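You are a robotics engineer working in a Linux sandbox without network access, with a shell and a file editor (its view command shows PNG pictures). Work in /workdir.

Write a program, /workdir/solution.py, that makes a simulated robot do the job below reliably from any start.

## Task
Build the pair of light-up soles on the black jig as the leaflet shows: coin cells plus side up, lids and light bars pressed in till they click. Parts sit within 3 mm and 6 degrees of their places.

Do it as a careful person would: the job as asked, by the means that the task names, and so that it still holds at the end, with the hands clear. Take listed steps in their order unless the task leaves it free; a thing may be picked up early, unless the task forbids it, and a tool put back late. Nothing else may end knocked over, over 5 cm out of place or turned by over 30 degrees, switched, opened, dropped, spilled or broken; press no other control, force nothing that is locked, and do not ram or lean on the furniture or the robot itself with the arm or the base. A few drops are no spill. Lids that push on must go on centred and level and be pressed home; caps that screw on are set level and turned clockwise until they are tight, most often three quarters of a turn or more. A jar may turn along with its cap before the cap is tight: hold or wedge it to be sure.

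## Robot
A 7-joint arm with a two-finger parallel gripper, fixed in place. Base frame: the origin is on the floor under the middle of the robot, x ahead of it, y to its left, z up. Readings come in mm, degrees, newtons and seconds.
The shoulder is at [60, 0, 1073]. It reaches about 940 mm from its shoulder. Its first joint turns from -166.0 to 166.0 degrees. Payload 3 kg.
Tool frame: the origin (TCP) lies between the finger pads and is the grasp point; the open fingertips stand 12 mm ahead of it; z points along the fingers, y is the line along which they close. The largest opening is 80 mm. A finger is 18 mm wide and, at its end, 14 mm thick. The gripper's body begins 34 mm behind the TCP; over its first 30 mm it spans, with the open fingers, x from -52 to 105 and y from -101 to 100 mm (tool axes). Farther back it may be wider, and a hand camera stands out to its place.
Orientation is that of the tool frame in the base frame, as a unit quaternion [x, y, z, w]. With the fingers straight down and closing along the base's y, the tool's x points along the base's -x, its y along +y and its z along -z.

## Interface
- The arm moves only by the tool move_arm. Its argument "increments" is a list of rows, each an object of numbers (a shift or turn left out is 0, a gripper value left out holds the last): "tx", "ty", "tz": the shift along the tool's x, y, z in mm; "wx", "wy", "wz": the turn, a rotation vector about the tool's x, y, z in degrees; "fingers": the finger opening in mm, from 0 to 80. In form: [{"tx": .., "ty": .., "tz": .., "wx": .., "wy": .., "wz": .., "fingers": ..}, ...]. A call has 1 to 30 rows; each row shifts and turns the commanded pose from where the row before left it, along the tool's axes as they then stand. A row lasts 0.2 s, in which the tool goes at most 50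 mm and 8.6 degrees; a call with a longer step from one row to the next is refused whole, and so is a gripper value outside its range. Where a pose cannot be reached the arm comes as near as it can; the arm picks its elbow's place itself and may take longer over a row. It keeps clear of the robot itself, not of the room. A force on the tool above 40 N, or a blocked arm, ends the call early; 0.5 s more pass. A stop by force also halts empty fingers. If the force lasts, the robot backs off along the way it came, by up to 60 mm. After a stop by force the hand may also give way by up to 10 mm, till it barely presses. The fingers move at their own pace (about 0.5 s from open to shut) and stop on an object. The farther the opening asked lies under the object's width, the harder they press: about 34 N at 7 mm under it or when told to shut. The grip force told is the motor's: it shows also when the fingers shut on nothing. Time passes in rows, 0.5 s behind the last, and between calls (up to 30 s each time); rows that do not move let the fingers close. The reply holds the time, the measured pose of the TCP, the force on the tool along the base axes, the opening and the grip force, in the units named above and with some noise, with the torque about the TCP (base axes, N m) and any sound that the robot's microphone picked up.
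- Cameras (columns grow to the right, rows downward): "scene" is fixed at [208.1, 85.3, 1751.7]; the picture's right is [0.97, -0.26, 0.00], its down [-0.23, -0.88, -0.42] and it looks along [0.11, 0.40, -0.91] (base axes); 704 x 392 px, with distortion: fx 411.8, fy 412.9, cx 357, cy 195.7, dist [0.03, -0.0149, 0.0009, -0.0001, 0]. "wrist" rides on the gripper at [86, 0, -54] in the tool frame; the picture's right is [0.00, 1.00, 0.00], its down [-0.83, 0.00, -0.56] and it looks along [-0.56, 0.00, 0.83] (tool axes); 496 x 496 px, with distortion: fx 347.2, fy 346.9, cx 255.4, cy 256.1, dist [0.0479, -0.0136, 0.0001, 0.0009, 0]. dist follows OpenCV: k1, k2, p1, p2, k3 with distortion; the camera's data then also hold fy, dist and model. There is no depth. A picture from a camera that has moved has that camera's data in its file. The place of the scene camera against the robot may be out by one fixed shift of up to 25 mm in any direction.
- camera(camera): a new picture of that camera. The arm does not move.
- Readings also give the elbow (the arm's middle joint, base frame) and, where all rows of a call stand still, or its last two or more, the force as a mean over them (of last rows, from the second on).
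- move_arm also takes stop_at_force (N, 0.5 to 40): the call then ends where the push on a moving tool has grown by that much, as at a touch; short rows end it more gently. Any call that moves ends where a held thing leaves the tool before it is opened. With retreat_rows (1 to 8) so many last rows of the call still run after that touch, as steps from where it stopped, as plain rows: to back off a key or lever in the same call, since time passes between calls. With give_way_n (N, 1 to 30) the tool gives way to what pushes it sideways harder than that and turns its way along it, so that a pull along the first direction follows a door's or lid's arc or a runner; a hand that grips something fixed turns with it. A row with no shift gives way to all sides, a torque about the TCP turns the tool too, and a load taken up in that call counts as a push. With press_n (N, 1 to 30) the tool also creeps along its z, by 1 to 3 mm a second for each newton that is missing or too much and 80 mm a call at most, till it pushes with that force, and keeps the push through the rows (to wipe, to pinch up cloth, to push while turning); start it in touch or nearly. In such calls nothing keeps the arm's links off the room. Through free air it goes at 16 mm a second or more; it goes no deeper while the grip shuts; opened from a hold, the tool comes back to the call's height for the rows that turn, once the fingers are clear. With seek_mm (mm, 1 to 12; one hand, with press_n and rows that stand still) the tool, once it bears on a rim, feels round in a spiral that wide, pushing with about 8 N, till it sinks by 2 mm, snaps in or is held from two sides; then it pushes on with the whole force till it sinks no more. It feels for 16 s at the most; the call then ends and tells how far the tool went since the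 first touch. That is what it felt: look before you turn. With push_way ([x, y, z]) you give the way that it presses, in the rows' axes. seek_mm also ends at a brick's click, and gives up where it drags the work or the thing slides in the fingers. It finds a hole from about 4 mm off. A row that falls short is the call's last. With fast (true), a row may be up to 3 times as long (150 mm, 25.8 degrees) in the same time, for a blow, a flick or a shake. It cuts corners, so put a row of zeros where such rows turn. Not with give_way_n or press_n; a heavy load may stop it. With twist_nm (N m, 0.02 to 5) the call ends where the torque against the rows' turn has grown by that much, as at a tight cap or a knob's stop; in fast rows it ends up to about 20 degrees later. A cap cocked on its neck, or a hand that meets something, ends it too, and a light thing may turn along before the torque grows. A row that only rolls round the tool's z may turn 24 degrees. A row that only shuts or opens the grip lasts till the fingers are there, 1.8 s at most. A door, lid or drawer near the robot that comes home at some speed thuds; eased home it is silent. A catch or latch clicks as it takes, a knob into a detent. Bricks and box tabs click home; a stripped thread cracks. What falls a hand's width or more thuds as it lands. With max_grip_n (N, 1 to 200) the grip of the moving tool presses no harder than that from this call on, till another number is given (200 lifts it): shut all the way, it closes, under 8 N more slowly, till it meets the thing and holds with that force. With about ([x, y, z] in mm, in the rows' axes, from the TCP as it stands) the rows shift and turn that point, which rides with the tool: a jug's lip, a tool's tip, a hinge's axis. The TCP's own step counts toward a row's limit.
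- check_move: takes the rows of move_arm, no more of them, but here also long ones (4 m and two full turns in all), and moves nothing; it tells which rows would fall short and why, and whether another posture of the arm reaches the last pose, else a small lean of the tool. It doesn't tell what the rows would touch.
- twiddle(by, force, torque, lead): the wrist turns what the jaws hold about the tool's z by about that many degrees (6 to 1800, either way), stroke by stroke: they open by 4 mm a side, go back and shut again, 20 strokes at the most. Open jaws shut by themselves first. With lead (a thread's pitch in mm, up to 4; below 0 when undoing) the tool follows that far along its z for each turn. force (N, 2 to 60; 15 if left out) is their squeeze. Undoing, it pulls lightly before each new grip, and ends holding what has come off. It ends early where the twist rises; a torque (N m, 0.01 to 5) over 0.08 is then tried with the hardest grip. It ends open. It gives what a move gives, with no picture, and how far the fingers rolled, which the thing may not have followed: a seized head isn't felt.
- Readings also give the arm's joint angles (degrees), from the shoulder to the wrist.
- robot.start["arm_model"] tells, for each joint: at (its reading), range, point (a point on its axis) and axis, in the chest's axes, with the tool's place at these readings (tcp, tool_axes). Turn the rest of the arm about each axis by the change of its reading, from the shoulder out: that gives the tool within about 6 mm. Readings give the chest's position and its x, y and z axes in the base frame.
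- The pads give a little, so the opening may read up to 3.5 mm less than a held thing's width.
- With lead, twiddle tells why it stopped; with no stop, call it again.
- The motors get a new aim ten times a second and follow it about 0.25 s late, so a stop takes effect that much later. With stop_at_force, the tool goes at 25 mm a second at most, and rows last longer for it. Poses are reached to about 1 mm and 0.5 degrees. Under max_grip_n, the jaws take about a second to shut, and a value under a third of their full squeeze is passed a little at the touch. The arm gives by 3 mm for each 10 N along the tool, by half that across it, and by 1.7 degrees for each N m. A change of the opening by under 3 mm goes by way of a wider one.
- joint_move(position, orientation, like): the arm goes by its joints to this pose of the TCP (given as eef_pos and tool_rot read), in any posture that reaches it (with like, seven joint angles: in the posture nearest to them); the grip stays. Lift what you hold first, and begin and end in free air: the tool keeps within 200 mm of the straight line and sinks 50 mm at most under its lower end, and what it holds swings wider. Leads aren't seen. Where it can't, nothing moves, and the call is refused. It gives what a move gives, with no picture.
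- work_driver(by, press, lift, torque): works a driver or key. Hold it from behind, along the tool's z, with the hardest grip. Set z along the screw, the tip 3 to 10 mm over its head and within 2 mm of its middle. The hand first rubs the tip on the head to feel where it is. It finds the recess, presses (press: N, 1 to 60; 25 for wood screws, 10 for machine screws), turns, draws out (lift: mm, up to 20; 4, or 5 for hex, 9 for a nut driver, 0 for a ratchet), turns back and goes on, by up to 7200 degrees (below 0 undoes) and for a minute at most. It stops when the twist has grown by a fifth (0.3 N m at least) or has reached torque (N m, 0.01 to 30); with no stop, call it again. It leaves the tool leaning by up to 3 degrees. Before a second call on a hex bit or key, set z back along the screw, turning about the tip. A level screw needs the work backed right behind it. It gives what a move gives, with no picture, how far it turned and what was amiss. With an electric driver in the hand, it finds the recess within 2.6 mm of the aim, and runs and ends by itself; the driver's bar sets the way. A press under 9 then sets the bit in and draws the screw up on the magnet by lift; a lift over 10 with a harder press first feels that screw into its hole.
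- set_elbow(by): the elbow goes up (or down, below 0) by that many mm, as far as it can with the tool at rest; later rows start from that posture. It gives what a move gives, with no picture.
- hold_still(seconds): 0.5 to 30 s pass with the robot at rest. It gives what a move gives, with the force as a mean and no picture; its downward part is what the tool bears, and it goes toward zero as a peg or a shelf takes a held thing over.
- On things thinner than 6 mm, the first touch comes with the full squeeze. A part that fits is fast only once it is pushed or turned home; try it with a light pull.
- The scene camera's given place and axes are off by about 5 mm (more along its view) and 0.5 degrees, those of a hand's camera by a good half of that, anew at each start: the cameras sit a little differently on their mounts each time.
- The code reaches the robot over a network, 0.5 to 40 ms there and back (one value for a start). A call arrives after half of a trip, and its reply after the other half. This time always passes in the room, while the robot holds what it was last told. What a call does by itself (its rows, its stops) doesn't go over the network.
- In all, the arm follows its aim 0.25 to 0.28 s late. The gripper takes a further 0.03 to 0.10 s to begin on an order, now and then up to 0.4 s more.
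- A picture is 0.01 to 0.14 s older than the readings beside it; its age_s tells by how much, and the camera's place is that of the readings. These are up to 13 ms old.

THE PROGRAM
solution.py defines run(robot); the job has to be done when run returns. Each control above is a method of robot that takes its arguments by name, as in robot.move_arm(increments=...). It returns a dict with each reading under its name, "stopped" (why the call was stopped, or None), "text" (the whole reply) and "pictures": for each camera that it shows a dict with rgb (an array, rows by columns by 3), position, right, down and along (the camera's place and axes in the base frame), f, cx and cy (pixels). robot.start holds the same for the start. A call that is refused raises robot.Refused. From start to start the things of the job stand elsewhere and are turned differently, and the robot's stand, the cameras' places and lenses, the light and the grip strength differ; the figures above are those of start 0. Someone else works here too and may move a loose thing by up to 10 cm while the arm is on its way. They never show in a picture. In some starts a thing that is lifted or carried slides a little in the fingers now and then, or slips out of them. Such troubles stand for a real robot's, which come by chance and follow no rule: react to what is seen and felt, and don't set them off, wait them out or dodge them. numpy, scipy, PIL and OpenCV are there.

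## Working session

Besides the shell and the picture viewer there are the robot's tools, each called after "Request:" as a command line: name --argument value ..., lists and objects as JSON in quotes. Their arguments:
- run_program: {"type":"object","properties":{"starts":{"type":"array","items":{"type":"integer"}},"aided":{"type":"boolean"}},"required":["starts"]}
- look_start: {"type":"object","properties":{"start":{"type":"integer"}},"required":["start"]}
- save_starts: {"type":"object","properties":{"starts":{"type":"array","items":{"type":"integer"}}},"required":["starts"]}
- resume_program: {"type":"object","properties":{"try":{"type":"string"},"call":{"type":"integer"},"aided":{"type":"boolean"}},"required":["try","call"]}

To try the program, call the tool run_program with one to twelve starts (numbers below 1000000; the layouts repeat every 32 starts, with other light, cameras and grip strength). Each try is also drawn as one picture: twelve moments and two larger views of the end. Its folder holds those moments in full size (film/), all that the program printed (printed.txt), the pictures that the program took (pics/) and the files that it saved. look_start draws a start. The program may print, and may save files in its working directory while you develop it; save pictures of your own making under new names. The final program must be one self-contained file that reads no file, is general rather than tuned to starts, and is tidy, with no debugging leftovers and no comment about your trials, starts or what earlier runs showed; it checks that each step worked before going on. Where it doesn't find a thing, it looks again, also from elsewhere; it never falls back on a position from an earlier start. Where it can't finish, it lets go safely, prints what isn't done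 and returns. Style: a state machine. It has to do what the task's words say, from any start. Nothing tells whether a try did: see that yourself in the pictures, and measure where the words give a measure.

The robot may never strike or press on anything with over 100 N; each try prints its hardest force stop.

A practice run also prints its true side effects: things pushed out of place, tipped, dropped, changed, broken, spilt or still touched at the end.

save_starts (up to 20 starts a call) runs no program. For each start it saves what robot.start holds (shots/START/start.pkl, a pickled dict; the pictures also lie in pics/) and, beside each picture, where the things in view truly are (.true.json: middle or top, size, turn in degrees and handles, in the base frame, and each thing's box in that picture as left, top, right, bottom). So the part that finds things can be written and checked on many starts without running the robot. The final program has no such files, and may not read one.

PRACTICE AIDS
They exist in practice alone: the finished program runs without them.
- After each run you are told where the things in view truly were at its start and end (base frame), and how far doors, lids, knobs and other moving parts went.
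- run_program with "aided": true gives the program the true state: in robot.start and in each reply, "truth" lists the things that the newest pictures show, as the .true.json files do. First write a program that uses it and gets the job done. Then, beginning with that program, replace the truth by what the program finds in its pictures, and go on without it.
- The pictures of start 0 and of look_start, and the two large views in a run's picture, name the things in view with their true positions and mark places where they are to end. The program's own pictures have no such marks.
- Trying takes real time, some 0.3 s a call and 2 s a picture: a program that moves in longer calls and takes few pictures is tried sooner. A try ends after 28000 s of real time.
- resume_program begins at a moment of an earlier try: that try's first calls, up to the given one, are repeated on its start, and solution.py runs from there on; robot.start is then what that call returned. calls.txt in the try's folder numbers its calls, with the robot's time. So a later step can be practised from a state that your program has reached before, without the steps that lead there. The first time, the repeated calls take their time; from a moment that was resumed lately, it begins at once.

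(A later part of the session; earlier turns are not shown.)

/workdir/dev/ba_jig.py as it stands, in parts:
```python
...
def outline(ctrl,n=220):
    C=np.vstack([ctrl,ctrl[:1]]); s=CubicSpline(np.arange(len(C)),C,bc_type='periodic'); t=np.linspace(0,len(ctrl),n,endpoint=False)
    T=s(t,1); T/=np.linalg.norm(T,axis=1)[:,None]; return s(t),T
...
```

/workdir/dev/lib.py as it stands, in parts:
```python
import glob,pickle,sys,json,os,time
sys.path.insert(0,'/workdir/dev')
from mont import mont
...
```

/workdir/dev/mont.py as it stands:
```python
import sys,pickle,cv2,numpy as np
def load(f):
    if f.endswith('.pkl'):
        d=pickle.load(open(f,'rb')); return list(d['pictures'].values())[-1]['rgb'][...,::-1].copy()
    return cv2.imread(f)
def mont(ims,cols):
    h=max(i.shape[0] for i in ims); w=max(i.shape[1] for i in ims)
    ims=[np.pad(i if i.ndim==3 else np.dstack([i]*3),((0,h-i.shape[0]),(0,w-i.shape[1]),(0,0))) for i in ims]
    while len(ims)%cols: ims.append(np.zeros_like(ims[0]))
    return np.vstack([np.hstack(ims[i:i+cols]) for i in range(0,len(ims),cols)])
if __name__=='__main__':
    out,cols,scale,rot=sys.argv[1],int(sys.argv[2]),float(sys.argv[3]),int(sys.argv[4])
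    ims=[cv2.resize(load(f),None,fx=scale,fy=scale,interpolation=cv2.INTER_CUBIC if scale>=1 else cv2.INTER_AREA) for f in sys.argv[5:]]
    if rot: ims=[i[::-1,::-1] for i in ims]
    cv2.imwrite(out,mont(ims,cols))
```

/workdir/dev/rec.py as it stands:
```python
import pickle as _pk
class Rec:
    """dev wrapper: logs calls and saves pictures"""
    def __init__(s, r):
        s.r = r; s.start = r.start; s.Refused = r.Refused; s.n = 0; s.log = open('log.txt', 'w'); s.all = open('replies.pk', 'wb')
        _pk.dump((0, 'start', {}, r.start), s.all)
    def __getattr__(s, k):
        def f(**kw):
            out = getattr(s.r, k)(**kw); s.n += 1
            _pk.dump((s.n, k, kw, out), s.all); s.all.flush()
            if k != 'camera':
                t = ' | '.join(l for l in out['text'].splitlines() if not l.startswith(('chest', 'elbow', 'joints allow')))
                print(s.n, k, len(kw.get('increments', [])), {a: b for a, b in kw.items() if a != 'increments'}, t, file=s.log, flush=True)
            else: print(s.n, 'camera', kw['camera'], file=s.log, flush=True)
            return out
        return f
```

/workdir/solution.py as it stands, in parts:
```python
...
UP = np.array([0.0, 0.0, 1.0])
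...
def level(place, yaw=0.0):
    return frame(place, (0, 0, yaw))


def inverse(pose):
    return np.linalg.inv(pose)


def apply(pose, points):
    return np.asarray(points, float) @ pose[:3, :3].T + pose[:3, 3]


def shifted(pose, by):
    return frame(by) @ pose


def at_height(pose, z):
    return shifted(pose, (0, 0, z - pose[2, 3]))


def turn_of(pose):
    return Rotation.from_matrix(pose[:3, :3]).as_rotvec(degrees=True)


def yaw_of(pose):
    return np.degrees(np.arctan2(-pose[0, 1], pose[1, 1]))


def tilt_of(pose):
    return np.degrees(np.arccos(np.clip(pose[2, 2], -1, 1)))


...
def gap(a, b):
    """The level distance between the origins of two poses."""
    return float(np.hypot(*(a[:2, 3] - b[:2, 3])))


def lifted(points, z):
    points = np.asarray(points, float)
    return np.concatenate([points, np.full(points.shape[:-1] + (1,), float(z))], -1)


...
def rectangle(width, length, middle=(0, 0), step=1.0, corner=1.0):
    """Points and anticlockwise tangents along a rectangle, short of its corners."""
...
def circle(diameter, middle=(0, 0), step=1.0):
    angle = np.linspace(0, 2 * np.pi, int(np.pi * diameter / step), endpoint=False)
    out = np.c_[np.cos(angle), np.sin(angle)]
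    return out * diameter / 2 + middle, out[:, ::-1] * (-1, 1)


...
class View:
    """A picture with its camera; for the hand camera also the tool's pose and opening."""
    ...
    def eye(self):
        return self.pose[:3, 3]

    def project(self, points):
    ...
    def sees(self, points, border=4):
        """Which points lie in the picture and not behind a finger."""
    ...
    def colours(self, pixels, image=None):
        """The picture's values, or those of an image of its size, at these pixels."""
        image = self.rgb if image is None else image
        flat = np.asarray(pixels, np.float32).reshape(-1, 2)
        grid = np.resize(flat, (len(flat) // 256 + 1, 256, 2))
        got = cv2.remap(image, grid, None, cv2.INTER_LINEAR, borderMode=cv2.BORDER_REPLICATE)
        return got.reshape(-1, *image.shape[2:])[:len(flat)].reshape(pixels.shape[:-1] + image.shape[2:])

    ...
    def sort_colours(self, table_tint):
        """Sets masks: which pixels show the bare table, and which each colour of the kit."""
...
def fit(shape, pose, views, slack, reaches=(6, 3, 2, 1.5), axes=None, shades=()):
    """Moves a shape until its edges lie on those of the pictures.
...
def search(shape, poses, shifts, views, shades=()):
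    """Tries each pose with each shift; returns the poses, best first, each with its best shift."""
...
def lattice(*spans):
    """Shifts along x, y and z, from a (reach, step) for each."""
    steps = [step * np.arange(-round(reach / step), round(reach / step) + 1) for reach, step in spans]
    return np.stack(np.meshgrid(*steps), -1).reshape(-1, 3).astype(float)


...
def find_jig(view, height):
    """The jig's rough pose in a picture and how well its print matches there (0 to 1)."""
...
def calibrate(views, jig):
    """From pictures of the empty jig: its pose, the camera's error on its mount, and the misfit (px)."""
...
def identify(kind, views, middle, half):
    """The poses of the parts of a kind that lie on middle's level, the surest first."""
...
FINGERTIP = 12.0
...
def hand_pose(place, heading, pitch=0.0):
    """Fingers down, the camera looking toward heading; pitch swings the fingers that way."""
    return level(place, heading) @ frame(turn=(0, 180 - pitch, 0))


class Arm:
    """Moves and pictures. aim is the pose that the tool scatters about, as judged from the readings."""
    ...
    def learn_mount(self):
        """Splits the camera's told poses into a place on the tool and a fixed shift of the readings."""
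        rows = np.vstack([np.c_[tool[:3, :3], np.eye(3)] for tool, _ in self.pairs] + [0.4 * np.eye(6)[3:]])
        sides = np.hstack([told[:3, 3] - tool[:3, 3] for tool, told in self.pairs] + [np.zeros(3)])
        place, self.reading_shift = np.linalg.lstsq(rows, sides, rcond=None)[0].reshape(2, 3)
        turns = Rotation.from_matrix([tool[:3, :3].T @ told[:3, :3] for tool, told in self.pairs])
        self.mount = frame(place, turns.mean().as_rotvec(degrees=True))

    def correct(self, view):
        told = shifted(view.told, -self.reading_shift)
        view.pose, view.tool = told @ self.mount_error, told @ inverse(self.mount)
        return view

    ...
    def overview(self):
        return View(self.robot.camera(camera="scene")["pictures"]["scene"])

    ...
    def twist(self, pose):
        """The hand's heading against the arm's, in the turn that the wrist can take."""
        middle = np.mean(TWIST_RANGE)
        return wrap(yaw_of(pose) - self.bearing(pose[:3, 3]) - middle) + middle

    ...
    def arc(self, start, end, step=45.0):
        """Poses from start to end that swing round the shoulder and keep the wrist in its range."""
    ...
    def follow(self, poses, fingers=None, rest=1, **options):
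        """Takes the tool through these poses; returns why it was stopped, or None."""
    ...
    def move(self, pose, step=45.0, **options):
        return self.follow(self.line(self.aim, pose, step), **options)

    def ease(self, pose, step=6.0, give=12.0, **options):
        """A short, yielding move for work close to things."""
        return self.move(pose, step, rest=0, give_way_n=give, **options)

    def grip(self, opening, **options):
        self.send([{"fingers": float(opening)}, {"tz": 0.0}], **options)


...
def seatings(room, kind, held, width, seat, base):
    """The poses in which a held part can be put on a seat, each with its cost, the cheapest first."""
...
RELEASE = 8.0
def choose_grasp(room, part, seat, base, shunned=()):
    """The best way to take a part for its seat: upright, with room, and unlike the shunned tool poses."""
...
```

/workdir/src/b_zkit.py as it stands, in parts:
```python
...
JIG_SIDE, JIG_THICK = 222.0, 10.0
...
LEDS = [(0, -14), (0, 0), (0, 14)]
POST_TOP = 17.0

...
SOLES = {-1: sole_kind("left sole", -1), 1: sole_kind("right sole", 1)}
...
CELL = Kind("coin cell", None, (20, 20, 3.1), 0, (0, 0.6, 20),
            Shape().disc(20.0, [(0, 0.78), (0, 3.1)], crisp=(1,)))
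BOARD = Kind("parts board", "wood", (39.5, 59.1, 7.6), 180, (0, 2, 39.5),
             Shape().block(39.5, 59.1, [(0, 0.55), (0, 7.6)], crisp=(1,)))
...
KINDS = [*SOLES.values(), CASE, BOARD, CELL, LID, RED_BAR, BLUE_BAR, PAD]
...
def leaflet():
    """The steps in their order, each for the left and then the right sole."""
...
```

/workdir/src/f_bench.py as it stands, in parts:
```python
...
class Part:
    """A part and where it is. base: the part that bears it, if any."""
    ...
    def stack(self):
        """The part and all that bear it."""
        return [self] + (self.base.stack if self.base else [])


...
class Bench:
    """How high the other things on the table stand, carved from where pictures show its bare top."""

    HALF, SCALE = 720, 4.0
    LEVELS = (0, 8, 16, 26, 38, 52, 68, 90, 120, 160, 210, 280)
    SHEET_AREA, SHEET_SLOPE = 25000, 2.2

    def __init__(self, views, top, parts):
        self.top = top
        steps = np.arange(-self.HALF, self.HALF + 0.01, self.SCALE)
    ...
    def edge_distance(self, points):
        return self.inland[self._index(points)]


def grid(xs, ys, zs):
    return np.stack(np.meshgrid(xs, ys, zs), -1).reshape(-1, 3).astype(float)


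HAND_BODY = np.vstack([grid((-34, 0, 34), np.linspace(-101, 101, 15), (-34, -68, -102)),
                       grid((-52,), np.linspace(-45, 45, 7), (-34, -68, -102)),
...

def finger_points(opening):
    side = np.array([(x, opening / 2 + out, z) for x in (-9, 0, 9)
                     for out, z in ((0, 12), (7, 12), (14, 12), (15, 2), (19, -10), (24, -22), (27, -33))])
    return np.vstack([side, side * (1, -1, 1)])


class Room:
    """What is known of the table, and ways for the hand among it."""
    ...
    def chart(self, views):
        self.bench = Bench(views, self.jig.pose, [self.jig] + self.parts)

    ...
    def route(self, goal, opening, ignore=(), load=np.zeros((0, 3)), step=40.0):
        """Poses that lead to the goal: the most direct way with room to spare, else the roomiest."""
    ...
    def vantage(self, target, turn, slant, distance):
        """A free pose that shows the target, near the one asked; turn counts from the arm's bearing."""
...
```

```bash
cd /workdir
python - <<'E'
p='/workdir/src/f_bench.py'; s=open(p).read()
old=s[s.index("HAND_BODY = "):s.index("def finger_points")]
s=s.replace(old,'''HAND_BODY = np.vstack([grid((-26, 0, 26), np.linspace(-101, 101, 15), (-35,)),
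                       grid((-33, 33), np.linspace(-101, 101, 15), (-55, -100)),
                       grid((-52,), np.linspace(-45, 45, 7), (-45, -72, -100)),
                       grid((55, 75, 95), np.linspace(-30, 30, 5), (-47,)),
                       grid((70, 105), np.linspace(-30, 30, 5), (-58, -90)),
                       *[lifted(circle(110, step=20)[0], z) for z in (-135, -170, -210, -250, -290)]])
BODY_MARGIN, WRIST_RADIUS = 3.0, 65.0


''')
open(p,'w').write(s)
E
cat > src/h_job.py <<'E'
# ---------------------------------------------------------------- the job

ROUGH_JIG_HEIGHT = 750.0
HOVER, CARRY_HEIGHT = 58.0, 50.0
MOST_TRIES = 8


class GiveUp(Exception):
    """The job cannot go on."""


class Setback(Exception):
    """The step in hand went wrong and has to be taken up anew."""


def level_axes(pose):
    return level((0, 0, 0), yaw_of(pose))[:3, :3]


class Job:
    """The state machine. A state is a method that returns the next one."""

    def __init__(self, robot):
        self.robot, self.arm = robot, Arm(robot)
        self.steps = leaflet()
        self.room = self.table_tint = None
        self.views = []
        self.part = self.grasp = self.held = None
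        self.tries, self.shunned = 0, []

    def run(self):
        state = self.locate_jig
        try:
            while state:
                try:
                    state = state()
                except Setback as trouble:
                    print(f"{self.step.name}: {trouble}")
                    state = self.recover
        except (GiveUp, self.robot.Refused) as reason:
            print(f"Stopped: {reason}. Not done: {', '.join(step.name for step in self.steps)}.")

    # ---- the step in hand

    @property
    def step(self):
        return self.steps[0]

    @property
    def base(self):
        return self.step.on.part if self.step.on else self.room.jig

    @property
    def seat(self):
        return self.base.pose @ self.step.offset

    @property
    def depth(self):
        """How far the part sinks from where it may first touch."""
        return self.base.kind.size[2] - self.step.offset[2, 3] if self.step.on else PIN_HEIGHT

    # ---- moving and looking

    def travel(self, goal, fingers=None):
        arm = self.arm
        if self.room is None or self.room.bench is None:
            poses = arm.arc(arm.aim, goal)
        elif self.held is None:
            poses = self.room.route(goal, max(arm.opening, fingers or 0))
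        else:
            load = apply(self.held, lifted(self.part.kind.outline[::6], 0))
            poses = self.room.route(goal, arm.opening, load=load, step=25)
        stopped = arm.follow(poses, fingers)
        self.check_hold()
        if stopped:
            raise Setback(stopped)

    def check_hold(self):
        if self.held is not None and abs(self.arm.opening + 1 - self.grasp.width) > 3.5:
            raise Setback("it slipped from the fingers")

    def look(self):
        view = self.arm.look()
        if self.table_tint is not None:
            view.sort_colours(self.table_tint)
        return view

    def look_at(self, target, *ways):
        """Pictures of a place, one for each (turn, slant, distance) that can be had."""
        views = []
        for way in ways:
            pose = self.room.vantage(target, *way)
            if pose is not None:
                self.travel(pose, fingers=80)
                views.append(self.look())
        return views

    def track(self, part, view, shades=()):
        """Brings a resting part's pose up to date; returns whether the picture shows it there."""
        shades = [*shades, *[under.box for under in part.stack[1:] if under.kind in SOLES.values()]]
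        start = search(part.kind.shape, [part.pose], lattice((3, 0.75), (3, 0.75), (0, 1)), [view], shades)[0]
        pose, support = max((fit(part.kind.shape, guess, [view], (1.5, 1.5, 0.05, 0.05, 0.05, 3), (3, 2, 1.5), shades=shades)
                             for guess in (part.pose, start)), key=lambda result: result[1])
        note("track", part.kind.name, support, (inverse(part.pose) @ pose)[:2, 3], yaw_of(inverse(part.pose) @ pose))
        if support > 0.55:
            part.pose = pose
        return support > 0.55

    # ---- states: getting to know the table

    def locate_jig(self):
        arm = self.arm
        home = at_height(arm.aim, max(arm.aim[2, 3], ROUGH_JIG_HEIGHT + 340))
        arm.move(home, fingers=80)
        for swing in (0, -55, -110, 40):
            self.travel(level(arm.shoulder, swing) @ level(-arm.shoulder) @ home)
            views = [View(picture) for picture in self.robot.start["pictures"].values()] if swing == 0 else [arm.overview(), arm.look()]
            jig, score = max((find_jig(view, ROUGH_JIG_HEIGHT) for view in views), key=lambda result: result[1])
            if score > 0.3:
                self.room = Room(arm, jig)
                self.views = self.look_at(jig[:3, 3], (0, 25, 420))
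                jig, score = find_jig(self.views[0], ROUGH_JIG_HEIGHT) if self.views else (None, 0)
            if score > 0.3:
                self.room, view = Room(arm, jig), self.views[0]
                ring = np.vstack([rectangle(JIG_SIDE + more, JIG_SIDE + more, step=4)[0] for more in (30, 50, 70)])
                ring = apply(self.room.jig.pose, lifted(ring, 0))
                self.table_tint = np.median(view.colours(view.project(ring[view.sees(ring)]), view.tint), 0)
                view.sort_colours(self.table_tint)
                return self.survey
        raise GiveUp("the jig is nowhere to be seen")

    def sweep(self, turn=0, slant=10):
        """Pictures of the table round the jig."""
        return [view for x, y in ((290, -130), (290, 130), (0, 130), (0, -150), (-290, -130), (-290, 130))
                for view in self.look_at(apply(self.room.jig.pose, (x, y, 0)), (turn, slant, 390))]

    def survey(self):
        self.views += self.sweep()
        self.room.chart(self.views)
        for x, y in ((-470, 110), (-470, -150), (470, -150), (470, 110)):
            place = apply(self.room.jig.pose, (x, y, 0))
            if self.room.bench.edge_distance(place) > 0:
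                self.views += self.look_at(place, (0, 5, 390))
        return self.calibrate_camera

    def calibrate_camera(self):
        arm, jig = self.arm, shifted(self.room.jig.pose, JIG_THICK * UP)
        for more in (0, 25):
            views = self.look_at(jig[:3, 3], *[(turn, slant, distance + more) for turn, slant, distance in (
                (0, 10, 250), (-85, 34, 220), (-40, 50, 190), (0, 40, 170), (45, 50, 190), (90, 34, 220), (125, 12, 250))])
            arm.learn_mount()
            found, arm.mount_error, misfit = calibrate(self.views[:1] + views, shifted(jig, arm.reading_shift))
            note("calibrated", misfit, found[:3, 3] - arm.reading_shift)
            if misfit < 0.25:
                self.views = [arm.correct(view) for view in self.views + views]
                self.room = Room(arm, shifted(found, -arm.reading_shift))
                return self.take_stock
        raise GiveUp("the hand camera's pictures of the jig do not agree")

    def take_stock(self):
        room = self.room
        views = [view for view in self.views if view.eye[2] > room.table + 240]
        for kind in KINDS:
            if kind is CELL:
                room.parts += [Part(CELL, shifted(board.pose, POST_TOP * UP), board)
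                               for board in room.parts if board.kind is BOARD]
            else:
                count = 1 if kind in SOLES.values() else 2
                room.parts += [Part(kind, pose) for pose in identify(kind, views, room.jig.pose, 520)[:count]]
        room.chart(self.views)
        note("stock", len(room.parts))
        return self.choose

    # ---- states: one step of the leaflet

    def choose(self):
        self.tries += 1
        if self.tries > MOST_TRIES:
            raise GiveUp(f"the {self.step.name} would not go in")
        loose = [part for part in self.room.parts if part.kind is self.step.kind and not part.built_in]
        for self.part in sorted(loose, key=lambda part: gap(part.pose, self.seat)):
            self.grasp = choose_grasp(self.room, self.part, self.seat, self.base, self.shunned)
            if self.grasp:
                note("==", self.step.name, self.part.pose[:3, 3], "pitch", 180 - tilt_of(self.grasp.tool), "twist", self.arm.twist(self.part.pose @ self.grasp.tool), "width", self.grasp.width)
                return self.approach
        if loose:
            raise GiveUp(f"the {self.step.kind.name} lies out of reach")
        self.part = None
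        return self.seek

    def approach(self):
        part, planned = self.part, self.part.pose
        self.travel(shifted(part.pose @ self.grasp.tool, HOVER * UP), fingers=self.grasp.opening)
        if not self.track(part, self.look()):
            raise Setback("it is not where it was")
        return self.pick if gap(planned, part.pose) < 4 else self.choose

    def pick(self):
        arm, part = self.arm, self.part
        tool = part.pose @ self.grasp.tool
        arm.ease(shifted(tool, 26 * UP), step=8)
        if arm.ease(shifted(tool, 5 * UP), step=4, stop_at_force=4.0):
            self.shunned.append(tool)
            raise Setback("the hand met something on its way down")
        arm.ease(tool, step=2.5, stop_at_force=4.0)
        note("at", (inverse(tool) @ arm.tool)[:3, 3])
        arm.grip(0)
        if abs(arm.opening + 1 - self.grasp.width) > 2.5:
            raise Setback("the fingers did not get it")
        view = self.look()
        held = inverse(view.tool) @ part.pose
        held[1, 3] = inverse(self.grasp.tool)[1, 3]
        pose, support = fit(part.kind.shape, view.tool @ held, [view], (1, 0.7, 0.15, 0.3, 0.3, 1.5), (4, 3, 2, 1.5), level_axes(view.tool))
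        self.held = inverse(view.tool) @ pose if support > 0.5 else held
        note("gripped", arm.opening, support, self.held[:3, 3] - inverse(self.grasp.tool)[:3, 3])
        self.room.parts.remove(part)
        part.base = None
        arm.ease(shifted(arm.aim, (self.room.table + CARRY_HEIGHT - part.pose[2, 3]) * UP), step=10)
        self.check_hold()
        return self.carry

    def target(self):
        """The held part's pose on its seat."""
        found = seatings(self.room, self.part.kind, self.held, self.grasp.width, self.seat, self.base)
        return found[0][1] if found else None

    def carry(self):
        target = self.target()
        if target is None:
            raise GiveUp("relay")
        self.turn = inverse(self.seat) @ target
        self.travel(at_height(target, self.room.table + CARRY_HEIGHT) @ inverse(self.held))
        view = self.look()
        self.check_in_hand(view)
        if self.step.on:
            self.track(self.base, view, [(view.tool @ self.held, self.part.kind.low - 1, self.part.kind.high + 1)])
        return self.insert

    def check_in_hand(self, view):
        shape, pose = self.part.kind.shape, view.tool @ self.held
        still = fit(shape, pose, [view], (0.1, 0.1, 0.1, 0.2, 0.2, 0.2), (2, 1.5), view.tool[:3, :3])
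        free = fit(shape, pose, [view], (3, 0.5, 3, 1, 6, 1), (8, 5, 3, 2, 1.5), view.tool[:3, :3])
        change = inverse(view.tool) @ free[0] @ inverse(self.held)
        note("in hand", still[1], free[1], (inverse(view.tool) @ free[0])[:3, 3] - self.held[:3, 3], turn_of(change))
        if free[1] > max(0.55, still[1] + 0.12):
            self.held = inverse(view.tool) @ free[0]

    def insert(self):
        arm, part = self.arm, self.part
        arm.ease(shifted(self.seat @ self.turn, (self.depth + 6) * UP) @ inverse(self.held))
        self.check_hold()
        self.check_in_hand(self.look())
        tool = self.seat @ self.turn @ inverse(self.held)
        arm.ease(shifted(tool, (self.depth + 2.5) * UP))
        note("over", (inverse(tool) @ arm.tool)[:3, 3])
        arm.ease(shifted(tool, -2 * UP), step=1, give=2.0, stop_at_force=5.0)
        self.check_hold()
        miss = inverse(self.seat) @ arm.tool @ self.held
        note("down", miss[:3, 3], "of", self.depth, arm.force)
        arm.grip(self.grasp.width + RELEASE)
        self.held = None
        part.pose, part.base = self.seat, self.base
        self.room.parts.append(part)
        arm.ease(shifted(arm.aim, 25 * UP), step=10)
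        return self.press

    def press(self):
        arm, part = self.arm, self.part
        top = (0, part.kind.grip_y, part.kind.size[2] + FINGERTIP)
        tool = min((self.seat @ hand_pose(top, heading) for heading in (90, 270)), key=lambda pose: abs(arm.twist(pose) - 20))
        self.travel(shifted(tool, 45 * UP), fingers=0)
        seen = self.track(part, self.look())
        if not seen or gap(part.pose, self.seat) > 2.5:
            raise Setback("it does not lie in its place")
        arm.heard = ""
        arm.ease(shifted(tool, 10 * UP), step=10)
        arm.ease(shifted(tool, -3 * UP), step=1.5, stop_at_force=3.0)
        for force in (12.0, 28.0):
            arm.follow([arm.aim] * 4, rest=0, press_n=force)
            proud = arm.tool[2, 3] - tool[2, 3]
            note("pressed", force, proud, arm.heard)
            if proud < 0.8:
                break
        arm.ease(shifted(tool, 25 * UP), step=10)
        if abs(proud) > 0.8:
            raise Setback("it does not go home")
        part.built_in, self.step.part = True, part
        self.steps.pop(0)
        self.tries, self.shunned = 0, []
        return self.choose if self.steps else self.finish

    def recover(self):
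        arm = self.arm
        if self.held is not None:
            self.part.pose, self.held = arm.tool @ self.held, None
        arm.grip(min(80, arm.opening + RELEASE))
        arm.ease(at_height(arm.aim, max(arm.aim[2, 3], self.room.table + 70)), step=10)
        return self.seek

    def seek(self):
        room, kind = self.room, self.step.kind
        sought = BOARD if kind is CELL else kind
        lost = self.part.stack[:2] if kind is CELL and self.part and self.part.base and self.part.base.kind is BOARD else [self.part]
        room.parts = [part for part in room.parts if part not in lost]
        for wide in (False, True):
            if wide:
                views, middle = self.sweep(), room.jig.pose
            elif self.part:
                middle = level((*self.part.pose[:2, 3], room.table))
                views = self.look_at(middle[:3, 3], (-30, 20, 300), (40, 20, 300))
            else:
                continue
            for pose in identify(sought, views, middle, 520 if wide else 220):
                if all(gap(pose, part.pose) > 8 for part in room.parts if part.kind is sought):
                    room.parts.append(Part(sought, pose))
                    if kind is CELL:
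                        room.parts.append(Part(CELL, shifted(pose, POST_TOP * UP), room.parts[-1]))
                    return self.choose
        raise GiveUp(f"no {kind.name} is to be found")

    def finish(self):
        self.look_at(self.room.jig.middle, (0, 20, 300))
        print("Both soles are built.")


def run(robot):
    Job(robot).run()
E
sed -i 's/^POST_TOP = 17.0/POST_TOP, PIN_HEIGHT = 17.0, 13.0/' src/b_zkit.py
cat > dev/debug.py <<'E'

_notes = None
def note(*a):
    def f(x):
        if isinstance(x, np.ndarray): return '[' + ' '.join('%.1f' % v for v in x.ravel()) + ']'
        return '%.2f' % x if isinstance(x, (float, np.floating)) else str(x)
    if _notes: print(_notes[1].n, *map(f, a), file=_notes[0], flush=True)
def run(robot):
    global _notes
    robot = Rec(robot); _notes = (open('steps.txt', 'w'), robot); job = Job(robot)
    try: job.run()
    finally:
        a = job.arm
        if job.room: _pk.dump((shifted(job.room.jig.pose, 10 * UP), a.mount, a.mount_error, a.reading_shift), open('cal.pk', 'wb'))
E
cat > build.sh <<'E'
#!/bin/sh
# dev build: with the recorder and notes
cd /workdir && cat src/*.py dev/rec.py dev/debug.py > solution.py && python -m py_compile solution.py
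E
chmod +x build.sh; ./build.sh; echo 'def note(*a): pass' >> dev/lib.py
```

```text
(no output)
```

Request:
run_program --starts '[0,34,39,44]'

```text
start 0: the program ran to its end; ended at 312 s after 243 calls; force stops 0; side effects: none; picture: runs/014_start0/film.png
truly, at the start (base frame, mm): left trainer sole middle [246.0, 597.0, 751.0], turned -44.0 degrees; battery case middle [362.0, 218.0, 748.0], turned 87.0 degrees; coin cell middle [158.0, 631.0, 759.0], turned -20.0 degrees; forefoot pad middle [235.0, 811.0, 746.0], turned -134.0 degrees; right trainer sole middle [506.0, 325.0, 751.0], turned -50.0 degrees; battery case middle [317.0, 288.0, 748.0], turned 125.0 degrees; coin cell middle [606.0, 299.0, 759.0], turned -59.0 degrees; forefoot pad middle [540.0, 193.0, 746.0], turned -95.0 degrees; light bar middle [112.0, 562.0, 746.0], turned -144.0 degrees; light bar middle [125.0, 483.0, 746.0], turned 100.0 degrees; battery lid middle [26.0, 531.0, 744.0], turned -19.0 degrees; light bar middle [431.0, 185.0, 746.0], turned -47.0 degrees; light bar middle [312.0, 190.0, 746.0], turned -167.0 degrees; battery lid middle [426.0, 119.0, 744.0], turned -143.0 degrees; small top block middle [-28.0, 603.0, 757.0], turned -42.0 degrees; medium top block middle [-82.0, 660.0, 758.0], turned -47.0 degrees
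truly, at the end (base frame, mm): left trainer sole middle [343.0, 494.0, 761.0], turned -45.0 degrees; battery case middle [375.0, 379.0, 767.0], turned 135.0 degrees; forefoot pad middle [235.0, 811.0, 746.0], turned -134.0 degrees; right trainer sole middle [416.0, 420.0, 761.0], turned -45.0 degrees; coin cell middle [375.0, 379.0, 772.0], turned -60.0 degrees; forefoot pad middle [540.0, 193.0, 746.0], turned -95.0 degrees; light bar middle [112.0, 562.0, 746.0], turned -144.0 degrees; light bar middle [431.0, 185.0, 746.0], turned -47.0 degrees; light bar middle [312.0, 190.0, 746.0], turned -167.0 degrees; battery lid middle [302.0, 451.0, 784.0], turned 138.0 degrees; parts board middle [158.0, 631.0, 748.0], turned -20.0 degrees; medium heel part middle [134.0, 763.0, 770.0], turned -42.0 degrees; large top block middle [42.0, 673.0, 759.0], turned -43.0 degrees; large heel part middle [78.0, 820.0, 772.0], turned -44.0 degrees; small heel part middle [-4.0, 739.0, 768.0], turned -47.0 degrees; small top block middle [-28.0, 603.0, 757.0], turned -42.0 degrees
battery lid in the left sole: it does not go home
battery lid in the left sole: it does not lie in its place
Stopped: no battery lid is to be found. Not done: battery lid in the left sole, battery lid in the right sole, red light bar in the left sole, red light bar in the right sole, blue light bar in the left sole, blue light bar in the right sole, forefoot pad in the left sole, forefoot pad in the right sole.

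start 34: the program ran to its end; ended at 340 s after 267 calls; force stops 0; side effects: none; picture: runs/014_start34/film.png
truly, at the start (base frame, mm): left trainer sole middle [278.0, 757.0, 751.0], turned -36.0 degrees; battery case middle [205.0, 565.0, 748.0], turned 64.0 degrees; coin cell middle [193.0, 834.0, 759.0], turned -14.0 degrees; forefoot pad middle [249.0, 501.0, 746.0], turned 130.0 degrees; right trainer sole middle [559.0, 526.0, 751.0], turned -49.0 degrees; battery case middle [423.0, 411.0, 748.0], turned 64.0 degrees; coin cell middle [670.0, 486.0, 759.0], turned -44.0 degrees; forefoot pad middle [607.0, 421.0, 746.0], turned 63.0 degrees; light bar middle [132.0, 642.0, 746.0], turned -173.0 degrees; light bar middle [332.0, 430.0, 746.0], turned 173.0 degrees; battery lid middle [87.0, 724.0, 744.0], turned -67.0 degrees; light bar middle [465.0, 372.0, 746.0], turned 108.0 degrees; light bar middle [540.0, 368.0, 746.0], turned -146.0 degrees; battery lid middle [493.0, 309.0, 744.0], turned 159.0 degrees
truly, at the end (base frame, mm): left trainer sole middle [377.0, 670.0, 761.0], turned -45.0 degrees; battery case middle [336.0, 629.0, 767.0], turned -45.0 degrees; forefoot pad middle [249.0, 501.0, 746.0], turned 130.0 degrees; right trainer sole middle [451.0, 597.0, 761.0], turned -45.0 degrees; battery case middle [409.0, 556.0, 767.0], turned -45.0 degrees; coin cell middle [410.0, 557.0, 772.0], turned -55.0 degrees; forefoot pad middle [607.0, 421.0, 746.0], turned 63.0 degrees; light bar middle [332.0, 430.0, 746.0], turned 173.0 degrees; battery lid middle [333.0, 632.0, 778.0], turned -44.0 degrees; light bar middle [465.0, 372.0, 746.0], turned 108.0 degrees; light bar middle [540.0, 368.0, 746.0],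 turned -146.0 degrees; battery lid middle [334.0, 633.0, 787.0], turned 134.0 degrees; parts board middle [193.0, 834.0, 748.0], turned -14.0 degrees; medium heel part middle [170.0, 940.0, 770.0], turned -42.0 degrees; large top block middle [77.0, 849.0, 759.0], turned -43.0 degrees; large heel part middle [113.0, 997.0, 772.0], turned -44.0 degrees
battery lid in the left sole: it slipped from the fingers
battery lid in the left sole: it slipped from the fingers
battery lid in the left sole: it does not lie in its place
battery lid in the left sole: it does not lie in its place
Stopped: no battery lid is to be found. Not done: battery lid in the left sole, battery lid in the right sole, red light bar in the left sole, red light bar in the right sole, blue light bar in the left sole, blue light bar in the right sole, forefoot pad in the left sole, forefoot pad in the right sole.

start 39: the program ran to its end; ended at 346 s after 268 calls; force stops 0; side effects: none; picture: runs/014_start39/film.png
truly, at the start (base frame, mm): left trainer sole middle [282.0, 672.0, 751.0], turned -42.0 degrees; battery case middle [152.0, 467.0, 748.0], turned 32.0 degrees; coin cell middle [245.0, 824.0, 759.0], turned -53.0 degrees; forefoot pad middle [179.0, 534.0, 746.0], turned -144.0 degrees; right trainer sole middle [520.0, 391.0, 751.0], turned -43.0 degrees; battery case middle [431.0, 301.0, 748.0], turned -145.0 degrees; coin cell middle [599.0, 342.0, 759.0], turned -33.0 degrees; forefoot pad middle [267.0, 329.0, 746.0], turned 26.0 degrees; light bar middle [133.0, 652.0, 746.0], turned -162.0 degrees; light bar middle [93.0, 688.0, 746.0], turned 158.0 degrees; battery lid middle [76.0, 599.0, 744.0], turned 83.0 degrees; light bar middle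 [453.0, 232.0, 746.0], turned -125.0 degrees; light bar middle [225.0, 430.0, 746.0], turned 175.0 degrees; battery lid middle [500.0, 261.0, 744.0], turned -149.0 degrees; parts board middle [599.0, 342.0, 748.0], turned -33.0 degrees
truly, at the end (base frame, mm): left trainer sole middle [343.0, 564.0, 761.0], turned -45.0 degrees; forefoot pad middle [179.0, 534.0, 746.0], turned -144.0 degrees; forefoot pad middle [267.0, 329.0, 746.0], turned 26.0 degrees; light bar middle [326.0, 571.0, 771.0], turned 135.0 degrees; light bar middle [93.0, 688.0, 746.0], turned 158.0 degrees; light bar middle [225.0, 430.0, 746.0], turned 175.0 degrees; parts board middle [245.0, 824.0, 748.0], turned -53.0 degrees; medium heel part middle [134.0, 834.0, 770.0], turned -42.0 degrees; large top block middle [42.0, 743.0, 759.0], turned -43.0 degrees; large heel part middle [78.0, 891.0, 772.0], turned -44.0 degrees; small heel part middle [-4.0, 809.0, 768.0], turned -47.0 degrees; small top block middle [-28.0, 674.0, 757.0], turned -42.0 degrees; light-up sole leaflet middle [570.0, 726.0, 873.0], turned -36.0 degrees; medium top block middle [-82.0, 730.0, 758.0], turned -47.0 degrees
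red light bar in the right sole: it does not lie in its place
Stopped: the red light bar lies out of reach. Not done: red light bar in the right sole, blue light bar in the left sole, blue light bar in the right sole, forefoot pad in the left sole, forefoot pad in the right sole.

start 44: the program ran to its end; ended at 305 s after 240 calls; force stops 0; side effects: none; picture: runs/014_start44/film.png
truly, at the start (base frame, mm): left trainer sole middle [444.0, 416.0, 751.0], turned -42.0 degrees; battery case middle [264.0, 276.0, 748.0], turned -178.0 degrees; coin cell middle [335.0, 502.0, 759.0], turned -72.0 degrees; forefoot pad middle [508.0, 659.0, 746.0], turned -56.0 degrees; right trainer sole middle [728.0, 208.0, 751.0], turned -45.0 degrees; battery case middle [482.0, 83.0, 748.0], turned -6.0 degrees; coin cell middle [781.0, 115.0, 759.0], turned -62.0 degrees; forefoot pad middle [612.0, -64.0, 746.0], turned -135.0 degrees; light bar middle [228.0, 373.0, 746.0], turned 70.0 degrees; light bar middle [309.0, 367.0, 746.0], turned 149.0 degrees; battery lid middle [364.0, 302.0, 744.0], turned 126.0 degrees; light bar middle [859.0, 253.0, 746.0], turned -91.0 degrees; light bar middle [606.0, 106.0, 746.0], turned 111.0 degrees; battery lid middle [577.0, 39.0, 744.0], turned -73.0 degrees; large top block middle [219.0, 496.0, 759.0], turned -43.0 degrees; small top block middle [149.0, 426.0, 757.0], turned -42.0 degrees
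truly, at the end (base frame, mm): left trainer sole middle [520.0, 317.0, 761.0], turned -45.0 degrees; forefoot pad middle [508.0, 659.0, 746.0], turned -56.0 degrees; right trainer sole middle [594.0, 242.0, 761.0], turned -44.0 degrees; battery case middle [479.0, 275.0, 767.0], turned -45.0 degrees; forefoot pad middle [612.0, -64.0, 746.0], turned -135.0 degrees; light bar middle [503.0, 324.0, 771.0], turned -44.0 degrees; battery lid middle [479.0, 275.0, 775.0], turned 135.0 degrees; light bar middle [859.0, 253.0, 746.0], turned -91.0 degrees; light bar middle [606.0, 106.0, 746.0], turned 111.0 degrees; battery lid middle [553.0, 200.0, 775.0], turned -44.0 degrees; parts board middle [335.0, 502.0, 748.0], turned -72.0 degrees; light-up sole leaflet middle [734.0, 519.0, 873.0], turned -39.0 degrees; medium heel part middle [311.0, 587.0, 770.0], turned -42.0 degrees; large top block middle [219.0, 496.0, 759.0], turned -43.0 degrees; parts board middle [781.0, 115.0, 748.0], turned -62.0 degrees; small top block middle [149.0, 426.0, 757.0], turned -42.0 degrees
left sole: it is not where it was
Stopped: the red light bar lies out of reach. Not done: red light bar in the right sole, blue light bar in the left sole, blue light bar in the right sole, forefoot pad in the left sole, forefoot pad in the right sole.
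```

```bash
cd /workdir; cat runs/014_start0/steps.txt; echo; sed -n '/== coin cell in the left/,$p' runs/014_start34/steps.txt | cut -c1-110; echo; sed -n '/== red light bar in the right/,$p' runs/014_start39/steps.txt
```

```text
34 calibrated 0.07 [378.9 456.5 750.3]
34 stock 16
34 == left sole [246.0 596.8 739.3] pitch 0.00 twist -27.95 width 58
36 track left sole 0.96 [-0.1 0.4] 0.05
39 at [-0.1 0.3 0.8]
41 gripped 57.00 0.84 [0.6 -1.0 -1.1]
44 in hand 0.90 0.90 [0.0 -0.0 -0.0] [0.0 0.0 0.0]
46 in hand 0.90 0.90 [0.0 -0.0 -0.0] [0.0 0.0 0.0]
47 over [-0.3 0.9 -15.6]
48 down [-0.1 0.2 -0.2] of 13.00 [-0.4 -0.2 0.6]
52 track left sole 0.95 [0.1 0.4] 0.06
55 pressed 12.00 -0.15 
56 == right sole [505.8 324.4 740.3] pitch 0.00 twist 4.33 width 58
58 track right sole 0.94 [0.1 0.1] -0.01
61 at [0.2 0.5 0.2]
63 gripped 57.00 0.84 [-0.0 0.2 -0.1]
66 in hand 0.91 0.91 [-0.0 0.1 0.0] [-0.1 0.0 -0.0]
68 in hand 0.91 0.91 [-0.0 0.1 0.0] [-0.1 0.0 -0.0]
69 over [-0.5 -0.1 -15.5]
70 down [1.0 0.2 -0.4] of 13.00 [-0.3 0.0 -0.1]
74 track right sole 0.95 [0.9 0.4] 0.15
77 pressed 12.00 -0.05 
78 == battery case in the left sole [317.9 287.4 740.0] pitch 0.00 twist -13.11 width 28.70
80 track battery case 0.99 [0.3 0.4] 0.23
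83 at [0.4 -0.2 0.2]
85 gripped 27.70 0.97 [0.0 -0.0 -0.2]
88 in hand 0.94 0.94 [-0.1 0.0 0.0] [-0.1 0.1 -0.1]
88 track left sole 0.94 [-0.1 -0.7] 0.01
90 in hand 0.89 0.89 [0.0 0.0 -0.0] [-0.0 0.1 -0.0]
91 over [-0.3 -0.9 -15.5]
92 down [0.7 0.1 7.5] of 13.30 [-0.1 0.0 -0.4]
96 track battery case 0.73 [0.2 0.8] -0.14
99 pressed 12.00 -0.04 
100 == battery case in the right sole [362.0 217.7 740.1] pitch 0.00 twist -39.22 width 28.70
102 track battery case 0.95 [-0.0 0.3] 0.10
105 at [-0.1 -0.2 -0.7]
107 gripped 27.50 0.94 [0.3 -0.1 0.7]
110 in hand 0.91 0.99 [0.6 0.1 -0.4] [-0.1 0.4 -0.0]
110 track right sole 0.90 [0.0 -0.4] 0.02
112 in hand 0.82 0.95 [0.4 0.1 -0.3] [-0.1 0.3 -0.2]
113 over [-0.1 -0.3 -16.3]
114 down [-0.2 -0.1 7.0] of 13.30 [0.6 -0.4 0.1]
118 track battery case 0.73 [-0.3 0.7] 0.28
121 pressed 12.00 -0.11 
122 == coin cell in the left sole [158.0 630.4 756.6] pitch 0.00 twist 33.61 width 20
124 track coin cell 0.74 [-0.3 0.0] 0.00
127 at [0.6 0.1 -0.1]
129 gripped 18.50 0.96 [-0.5 -0.0 -0.0]
132 in hand 0.98 0.98 [-0.9 0.1 0.7] [-0.1 -0.5 -0.0]
132 track battery case 1.00 [-0.0 0.3] -0.00
134 in hand 0.77 0.71 [1.1 0.1 0.7] [-0.0 9.6 0.0]
135 over [-0.2 0.0 -6.2]
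136 down [-0.0 0.7 3.4] of 3.60 [0.9 -0.3 1.4]
140 track coin cell 1.00 [0.0 0.6] -0.00
143 pressed 12.00 0.66 
144 == coin cell in the right sole [606.7 298.4 756.7] pitch 0.00 twist 17.95 width 20
146 track coin cell 0.87 [0.4 -0.1] -0.01
149 at [-0.1 0.1 0.1]
151 gripped 18.50 1.00 [0.2 -0.0 -0.0]
154 in hand 0.98 1.00 [-1.1 -0.0 0.8] [-0.1 -0.7 -0.0]
154 track battery case 0.93 [-0.1 0.2] -0.00
156 in hand 0.67 0.70 [-3.8 0.1 4.5] [-0.1 6.4 0.0]
157 over [0.5 -0.2 -5.4]
158 down [-0.1 0.3 3.3] of 3.60 [-0.3 -0.4 0.1]
162 track coin cell 1.00 [-0.2 0.1] -0.01
165 pressed 12.00 0.48 
166 == battery lid in the left sole [26.3 531.4 740.4] pitch 20.00 twist -22.63 width 28.90
168 track battery lid 1.00 [0.1 -0.3] -0.15
171 at [0.1 -0.3 -0.3]
173 gripped 28.10 0.93 [0.0 0.1 -0.2]
176 in hand 0.94 0.91 [0.2 0.0 -0.2] [-0.1 0.8 0.2]
176 track battery case 0.73 [0.7 0.1] 3.33
178 in hand 0.98 0.95 [0.2 0.1 -0.2] [-0.2 0.8 0.0]
179 over [-2.1 0.8 -6.1]
180 down [-0.1 -0.5 2.4] of 4.30 [-0.5 1.0 0.3]
184 track battery lid 0.84 [-0.4 1.3] -0.13
187 pressed 12.00 2.16 
188 pressed 28.00 1.26 
207 == battery lid in the left sole [426.1 118.7 740.3] pitch 0.00 twist 109.18 width 28.90
209 track battery lid 1.00 [0.2 -0.1] -0.06
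212 at [0.3 -0.7 -0.2]
214 gripped 28.50 0.98 [-0.5 0.0 0.1]
217 in hand 0.90 0.98 [0.2 -0.0 -0.0] [0.0 0.0 -0.1]
217 track battery case 0.50 [-3.3 -0.7] -0.00
219 in hand 0.87 0.85 [1.5 -0.0 -0.8] [0.3 0.5 -0.1]
220 over [0.0 0.0 -8.8]
221 down [-0.2 0.0 9.1] of 4.30 [0.0 -0.9 1.4]
225 track battery lid 0.49 [-1.0 -0.3] 0.69

122 == coin cell in the left sole [192.5 833.0 757.1] pitch 24.00 twist -34.42 width 20
124 track coin cell 0.92 [0.2 0.6] 0.01
127 at [0.4 0.0 0.0]
129 gripped 18.60 0.86 [-0.8 0.5 0.4]
132 in hand 0.82 0.84 [1.7 -0.4 -1.2] [-0.1 -0.2 0.0]
132 track battery case 0.98 [0.0 -0.1] 0.26
134 in hand 0.88 0.94 [-0.7 -0.4 0.6] [-0.2 -0.7 0.1]
135 over [-2.2 -0.1 -5.2]
136 down [-0.2 0.1 3.5] of 3.60 [-0.2 -0.3 -0.1]
140 track coin cell 1.00 [-0.4 0.7] -0.01
143 pressed 12.00 0.29 
144 == coin cell in the right sole [670.6 484.9 757.4] pitch 0.00 twist 23.03 width 20
146 track coin cell 0.79 [-0.5 0.1] -0.02
149 at [-0.1 0.4 -0.3]
151 gripped 18.40 1.00 [-0.7 -0.2 0.1]
154 in hand 0.85 0.77 [-3.0 -0.1 4.0] [-0.2 7.0 0.0]
154 track battery case 1.00 [0.0 0.1] 0.00
156 in hand 0.83 0.83 [0.3 0.0 -0.2] [-0.4 0.0 -0.0]
157 over [0.1 0.3 -6.2]
158 down [-0.4 0.2 2.6] of 3.60 [0.6 0.3 0.6]
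162 track coin cell 1.00 [-0.2 0.1] -0.01
165 pressed 12.00 0.07 
166 == battery lid in the left sole [87.2 723.9 740.2] pitch 4.00 twist 25.22 width 34.80
168 track battery lid 0.99 [0.2 0.2] -0.03
171 at [-0.0 0.5 0.8]
173 gripped 34.20 0.87 [0.1 0.1 -0.5]
181 == battery lid in the left sole [248.8 665.8 740.8] pitch 0.00 twist 51.86 width 34.80
183 track battery lid 1.00 [-0.0 0.3] -0.10
186 at [0.4 -0.3 0.1]
188 gripped 34.00 0.97 [0.2 0.0 -0.3]
195 == battery lid in the left sole [248.6 665.0 741.0] pitch 0.00 twist 52.02 width 34.80
197 track battery lid 1.00 [-0.4 -0.1] -0.02
200 at [0.1 -0.2 0.5]
202 gripped 34.30 1.00 [0.2 -0.0 -0.2]
205 in hand 0.14 0.97 [0.5 -0.2 1.1] [0.3 1.5 0.4]
205 track battery case 0.74 [-0.6 0.8] 0.00
207 in hand 0.96 0.95 [0.5 -0.0 -0.4] [0.1 0.2 0.1]
208 over [-0.1 -0.1 -6.9]
209 down [0.0 0.7 5.6] of 4.30 [-0.2 0.7 1.5]
213 track battery lid 0.60 [-1.6 2.6] 1.28
231 == battery lid in the left sole [493.7 308.2 740.6] pitch 0.00 twist 33.76 width 28.90
233 track battery lid 1.00 [0.6 -0.4] -0.01
236 at [-0.1 0.2 0.1]
238 gripped 28.10 0.95 [0.7 0.0 -0.4]
241 in hand 0.97 0.97 [-0.2 0.0 0.1] [-0.2 -0.3 -0.0]
241 track battery case 0.56 [-3.8 0.2] 0.00
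243 in hand 0.96 0.95 [-0.1 0.0 0.0] [-0.2 -0.2 0.0]
244 over [-1.2 0.4 -12.5]
245 down [-0.6 1.8 12.9] of 4.30 [0.3 -1.4 1.0]
249 track battery lid 0.50 [-0.0 -4.2] -0.14

232 == red light bar in the right sole [453.3 232.6 740.4] pitch 0.00 twist -65.93 width 8.50
234 track red light bar 0.94 [-0.1 0.3] 0.68
237 at [0.3 -0.2 0.3]
239 gripped 7.90 0.68 [-0.1 -0.6 -0.2]
242 in hand 0.62 0.86 [3.2 0.1 -2.0] [0.8 1.2 -2.5]
242 track right sole 0.63 [0.1 1.1] -0.15
244 in hand 0.83 0.88 [-0.5 -0.1 0.3] [0.4 -0.4 -0.1]
245 over [-0.5 0.7 -11.6]
246 down [-0.5 0.8 9.8] of 8.10 [0.8 -0.1 0.5]
250 track red light bar 0.61 [-0.4 3.5] 0.95
```

```bash
cd /workdir && grep -E '^(17[2-7]|18[7-9]|19[01]|20[1-9]) ' runs/014_start34/log.txt | sed -e 's/tool_rot[^|]*|//; s/joint angles[^|]*//; s/moment[^|]*|//' | cut -c1-330; grep -E '^(18[5-9]) ' runs/014_start0/log.txt | sed -e 's/tool_rot[^|]*|//; s/joint angles[^|]*//' | cut -c1-330
cat > dev/show.py <<'E'
import sys,cv2,numpy as np; sys.path.insert(0,'/workdir/dev')
from mont import mont
# show.py out cols scale crop(r0,r1,c0,c1 or all) run:n,n,n ...
out,cols,scale,crop=sys.argv[1],int(sys.argv[2]),float(sys.argv[3]),sys.argv[4]
ims=[]
for a in sys.argv[5:]:
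    r,ns=a.split(':')
    for n in ns.split(','):
        im=cv2.imread(f'/workdir/runs/{r.replace("s","_start")}/pics/{int(n):03d}_wrist.png')[::-1,::-1]
        if crop!='all': r0,r1,c0,c1=map(int,crop.split(',')); im=im[r0:r1,c0:c1]
        im=cv2.resize(im,None,fx=scale,fy=scale,interpolation=cv2.INTER_CUBIC if scale>1 else cv2.INTER_AREA); cv2.putText(im,f'{r}:{n}',(3,14),0,.45,(0,0,255)); ims.append(im)
cv2.imwrite(f'/workdir/pics/{out}.png',mont(ims,cols))
E
python dev/show.py a 6 1.15 10,310,125,355 014s0:140,173,176,178,184,217 014s34:200,202,205,207,213,241 014s39:234,239,242,244,250 2>&1 | tail -1;  python dev/show.py a 6 1.15 10,310,125,355 014s0:140,173,176,178,184,217 014s34:197,202,205,207,213,241 014s39:234,239,242,244,250
```

```text
172 move_arm 2 {} t: 232.4 | eef_pos: [87.1, 723.7, 754.2] |  contact_force: [-0.4, -0.3, 0.1] | mean force: [0.25, 0.26, 0.09] |  opening: 34.2 | finger_force: 39.4 | 
173 camera wrist
174 move_arm 6 {'give_way_n': 12.0} t: 234.2 | eef_pos: [86.7, 723.3, 805.3] |  contact_force: [-0.4, -0.2, 0.2] |  opening: 34.2 | finger_force: 39.6 | 
175 move_arm 13 {} t: 237.3 | eef_pos: [330.8, 631.0, 805.2] |  contact_force: [0.4, -0.9, -0.4] |  opening: 0.0 | finger_force: 28.3 | | stopped in row 13: the held thing left the tool; the commanded pose is now the measured one
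176 move_arm 2 {} t: 238.4 | eef_pos: [330.9, 631.3, 805.5] |  contact_force: [-0.1, 0.0, -0.4] | mean force: [-0.06, -0.06, -0.22] |  opening: 8.0 | finger_force: 0.1 | 
177 move_arm 1 {'give_way_n': 12.0} t: 239.2 | eef_pos: [330.8, 631.2, 810.6] |  contact_force: [-0.4, -0.4, 0.3] |  opening: 8.0 | finger_force: 0.1 | 
187 move_arm 2 {} t: 252.7 | eef_pos: [249.0, 665.5, 754.7] |  contact_force: [-0.5, -0.5, 0.1] | mean force: [-0.23, 0.22, 0.1] |  opening: 34.0 | finger_force: 39.0 | 
188 camera wrist
189 move_arm 5 {'give_way_n': 12.0} t: 254.2 | eef_pos: [248.9, 665.4, 805.0] |  contact_force: [-0.4, -1.0, -0.5] |  opening: 21.1 | finger_force: 0.0 | 
190 move_arm 2 {} t: 255.3 | eef_pos: [248.9, 665.4, 805.0] |  contact_force: [0.2, 0.1, 0.0] | mean force: [-0.32, 0.12, 0.01] |  opening: 28.8 | finger_force: 0.0 | 
191 move_arm 1 {'give_way_n': 12.0} t: 256.1 | eef_pos: [248.8, 665.6, 811.3] |  contact_force: [-0.3, -0.6, -0.3] |  opening: 28.8 | finger_force: 0.0 | 
201 move_arm 2 {} t: 268.8 | eef_pos: [249.1, 664.8, 754.5] |  contact_force: [0.4, -0.4, 0.0] | mean force: [0.09, -0.08, 0.16] |  opening: 34.3 | finger_force: 38.6 | 
202 camera wrist
203 move_arm 5 {'give_way_n': 12.0} t: 270.3 | eef_pos: [248.7, 664.5, 804.0] |  contact_force: [1.0, -0.7, 0.1] |  opening: 34.3 | finger_force: 39.2 | 
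204 move_arm 5 {} t: 271.9 | eef_pos: [334.9, 628.2, 804.8] |  contact_force: [-0.2, -1.0, -0.6] |  opening: 34.2 | finger_force: 38.3 | 
205 camera wrist
206 move_arm 2 {'give_way_n': 12.0} t: 272.8 | eef_pos: [335.0, 628.2, 796.0] |  contact_force: [-0.3, 0.3, 0.1] |  opening: 34.2 | finger_force: 38.4 | 
207 camera wrist
208 move_arm 1 {'give_way_n': 12.0} t: 273.6 | eef_pos: [335.2, 628.4, 792.4] |  contact_force: [0.4, 1.0, -0.3] |  opening: 34.2 | finger_force: 37.9 | 
209 move_arm 9 {'give_way_n': 2.0, 'stop_at_force': 5.0} t: 275.1 | eef_pos: [335.5, 628.8, 791.1] |  contact_force: [-0.2, 0.7, 1.5] |  opening: 34.2 | finger_force: 37.8 | | stopped in row 6: the force on the tool changed by as much as was asked; the commanded pose now lies on the row's line, as far along as the tool got
185 move_arm 4 {'give_way_n': 12.0} t: 240.5 | eef_pos: [302.7, 452.3, 801.3] |  contact_force: [0.3, 0.6, 0.7] | moment: [-0.02, 0.02, -0.05] | opening: 0.2 | finger_force: 24.7 | 
186 move_arm 9 {'give_way_n': 12.0, 'stop_at_force': 3.0} t: 242.3 | eef_pos: [302.2, 452.2, 793.1] |  contact_force: [-0.6, 0.4, 0.6] | moment: [0.0, -0.01, -0.01] | opening: 0.2 | finger_force: 25.3 | | stopped in row 7: the force on the tool changed by as much as was asked; the commanded pose now lies on the row's line, as fa
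187 move_arm 4 {'press_n': 12.0} t: 243.6 | eef_pos: [302.0, 452.4, 792.9] |  contact_force: [-1.6, -4.2, 11.7] | mean force: [-2.03, -3.5, 11.8] | moment: [-0.11, -0.05, -0.06] | opening: 0.2 | finger_force: 24.8 | 
188 move_arm 4 {'press_n': 28.0} t: 244.9 | eef_pos: [301.6, 452.7, 792.0] |  contact_force: [-5.5, -8.1, 27.7] | mean force: [-5.25, -7.43, 25.21] | moment: [-0.34, -0.2, -0.05] | opening: 0.2 | finger_force: 25.1 | 
189 move_arm 3 {'give_way_n': 12.0} t: 246.0 | eef_pos: [302.7, 451.5, 804.5] |  contact_force: [0.4, 0.4, 0.6] | moment: [0.0, -0.04, -0.03] | opening: 0.2 | finger_force: 24.8 | 
TypeError: 'NoneType' object is not subscriptable[ WARN:0@0.006] global loadsave.cpp:275 findDecoder imread_('/workdir/runs/014_start0/pics/140_wrist.png'): can't open/read file: check file path/integrity
Traceback (most recent call last):
  File "/workdir/dev/show.py", line 9, in <module>
    im=cv2.imread(f'/workdir/runs/{r.replace("s","_start")}/pics/{int(n):03d}_wrist.png')[::-1,::-1]
       ~~~~~~~~~~~~~~~~~~~~~~~~~~~~~~~~~~~~~~~~~~~~~~~~~~~~~~~~~~~~~~~~~~~~~~~~~~~~~~~~~~^^^^^^^^^^^
TypeError: 'NoneType' object is not subscriptable
```

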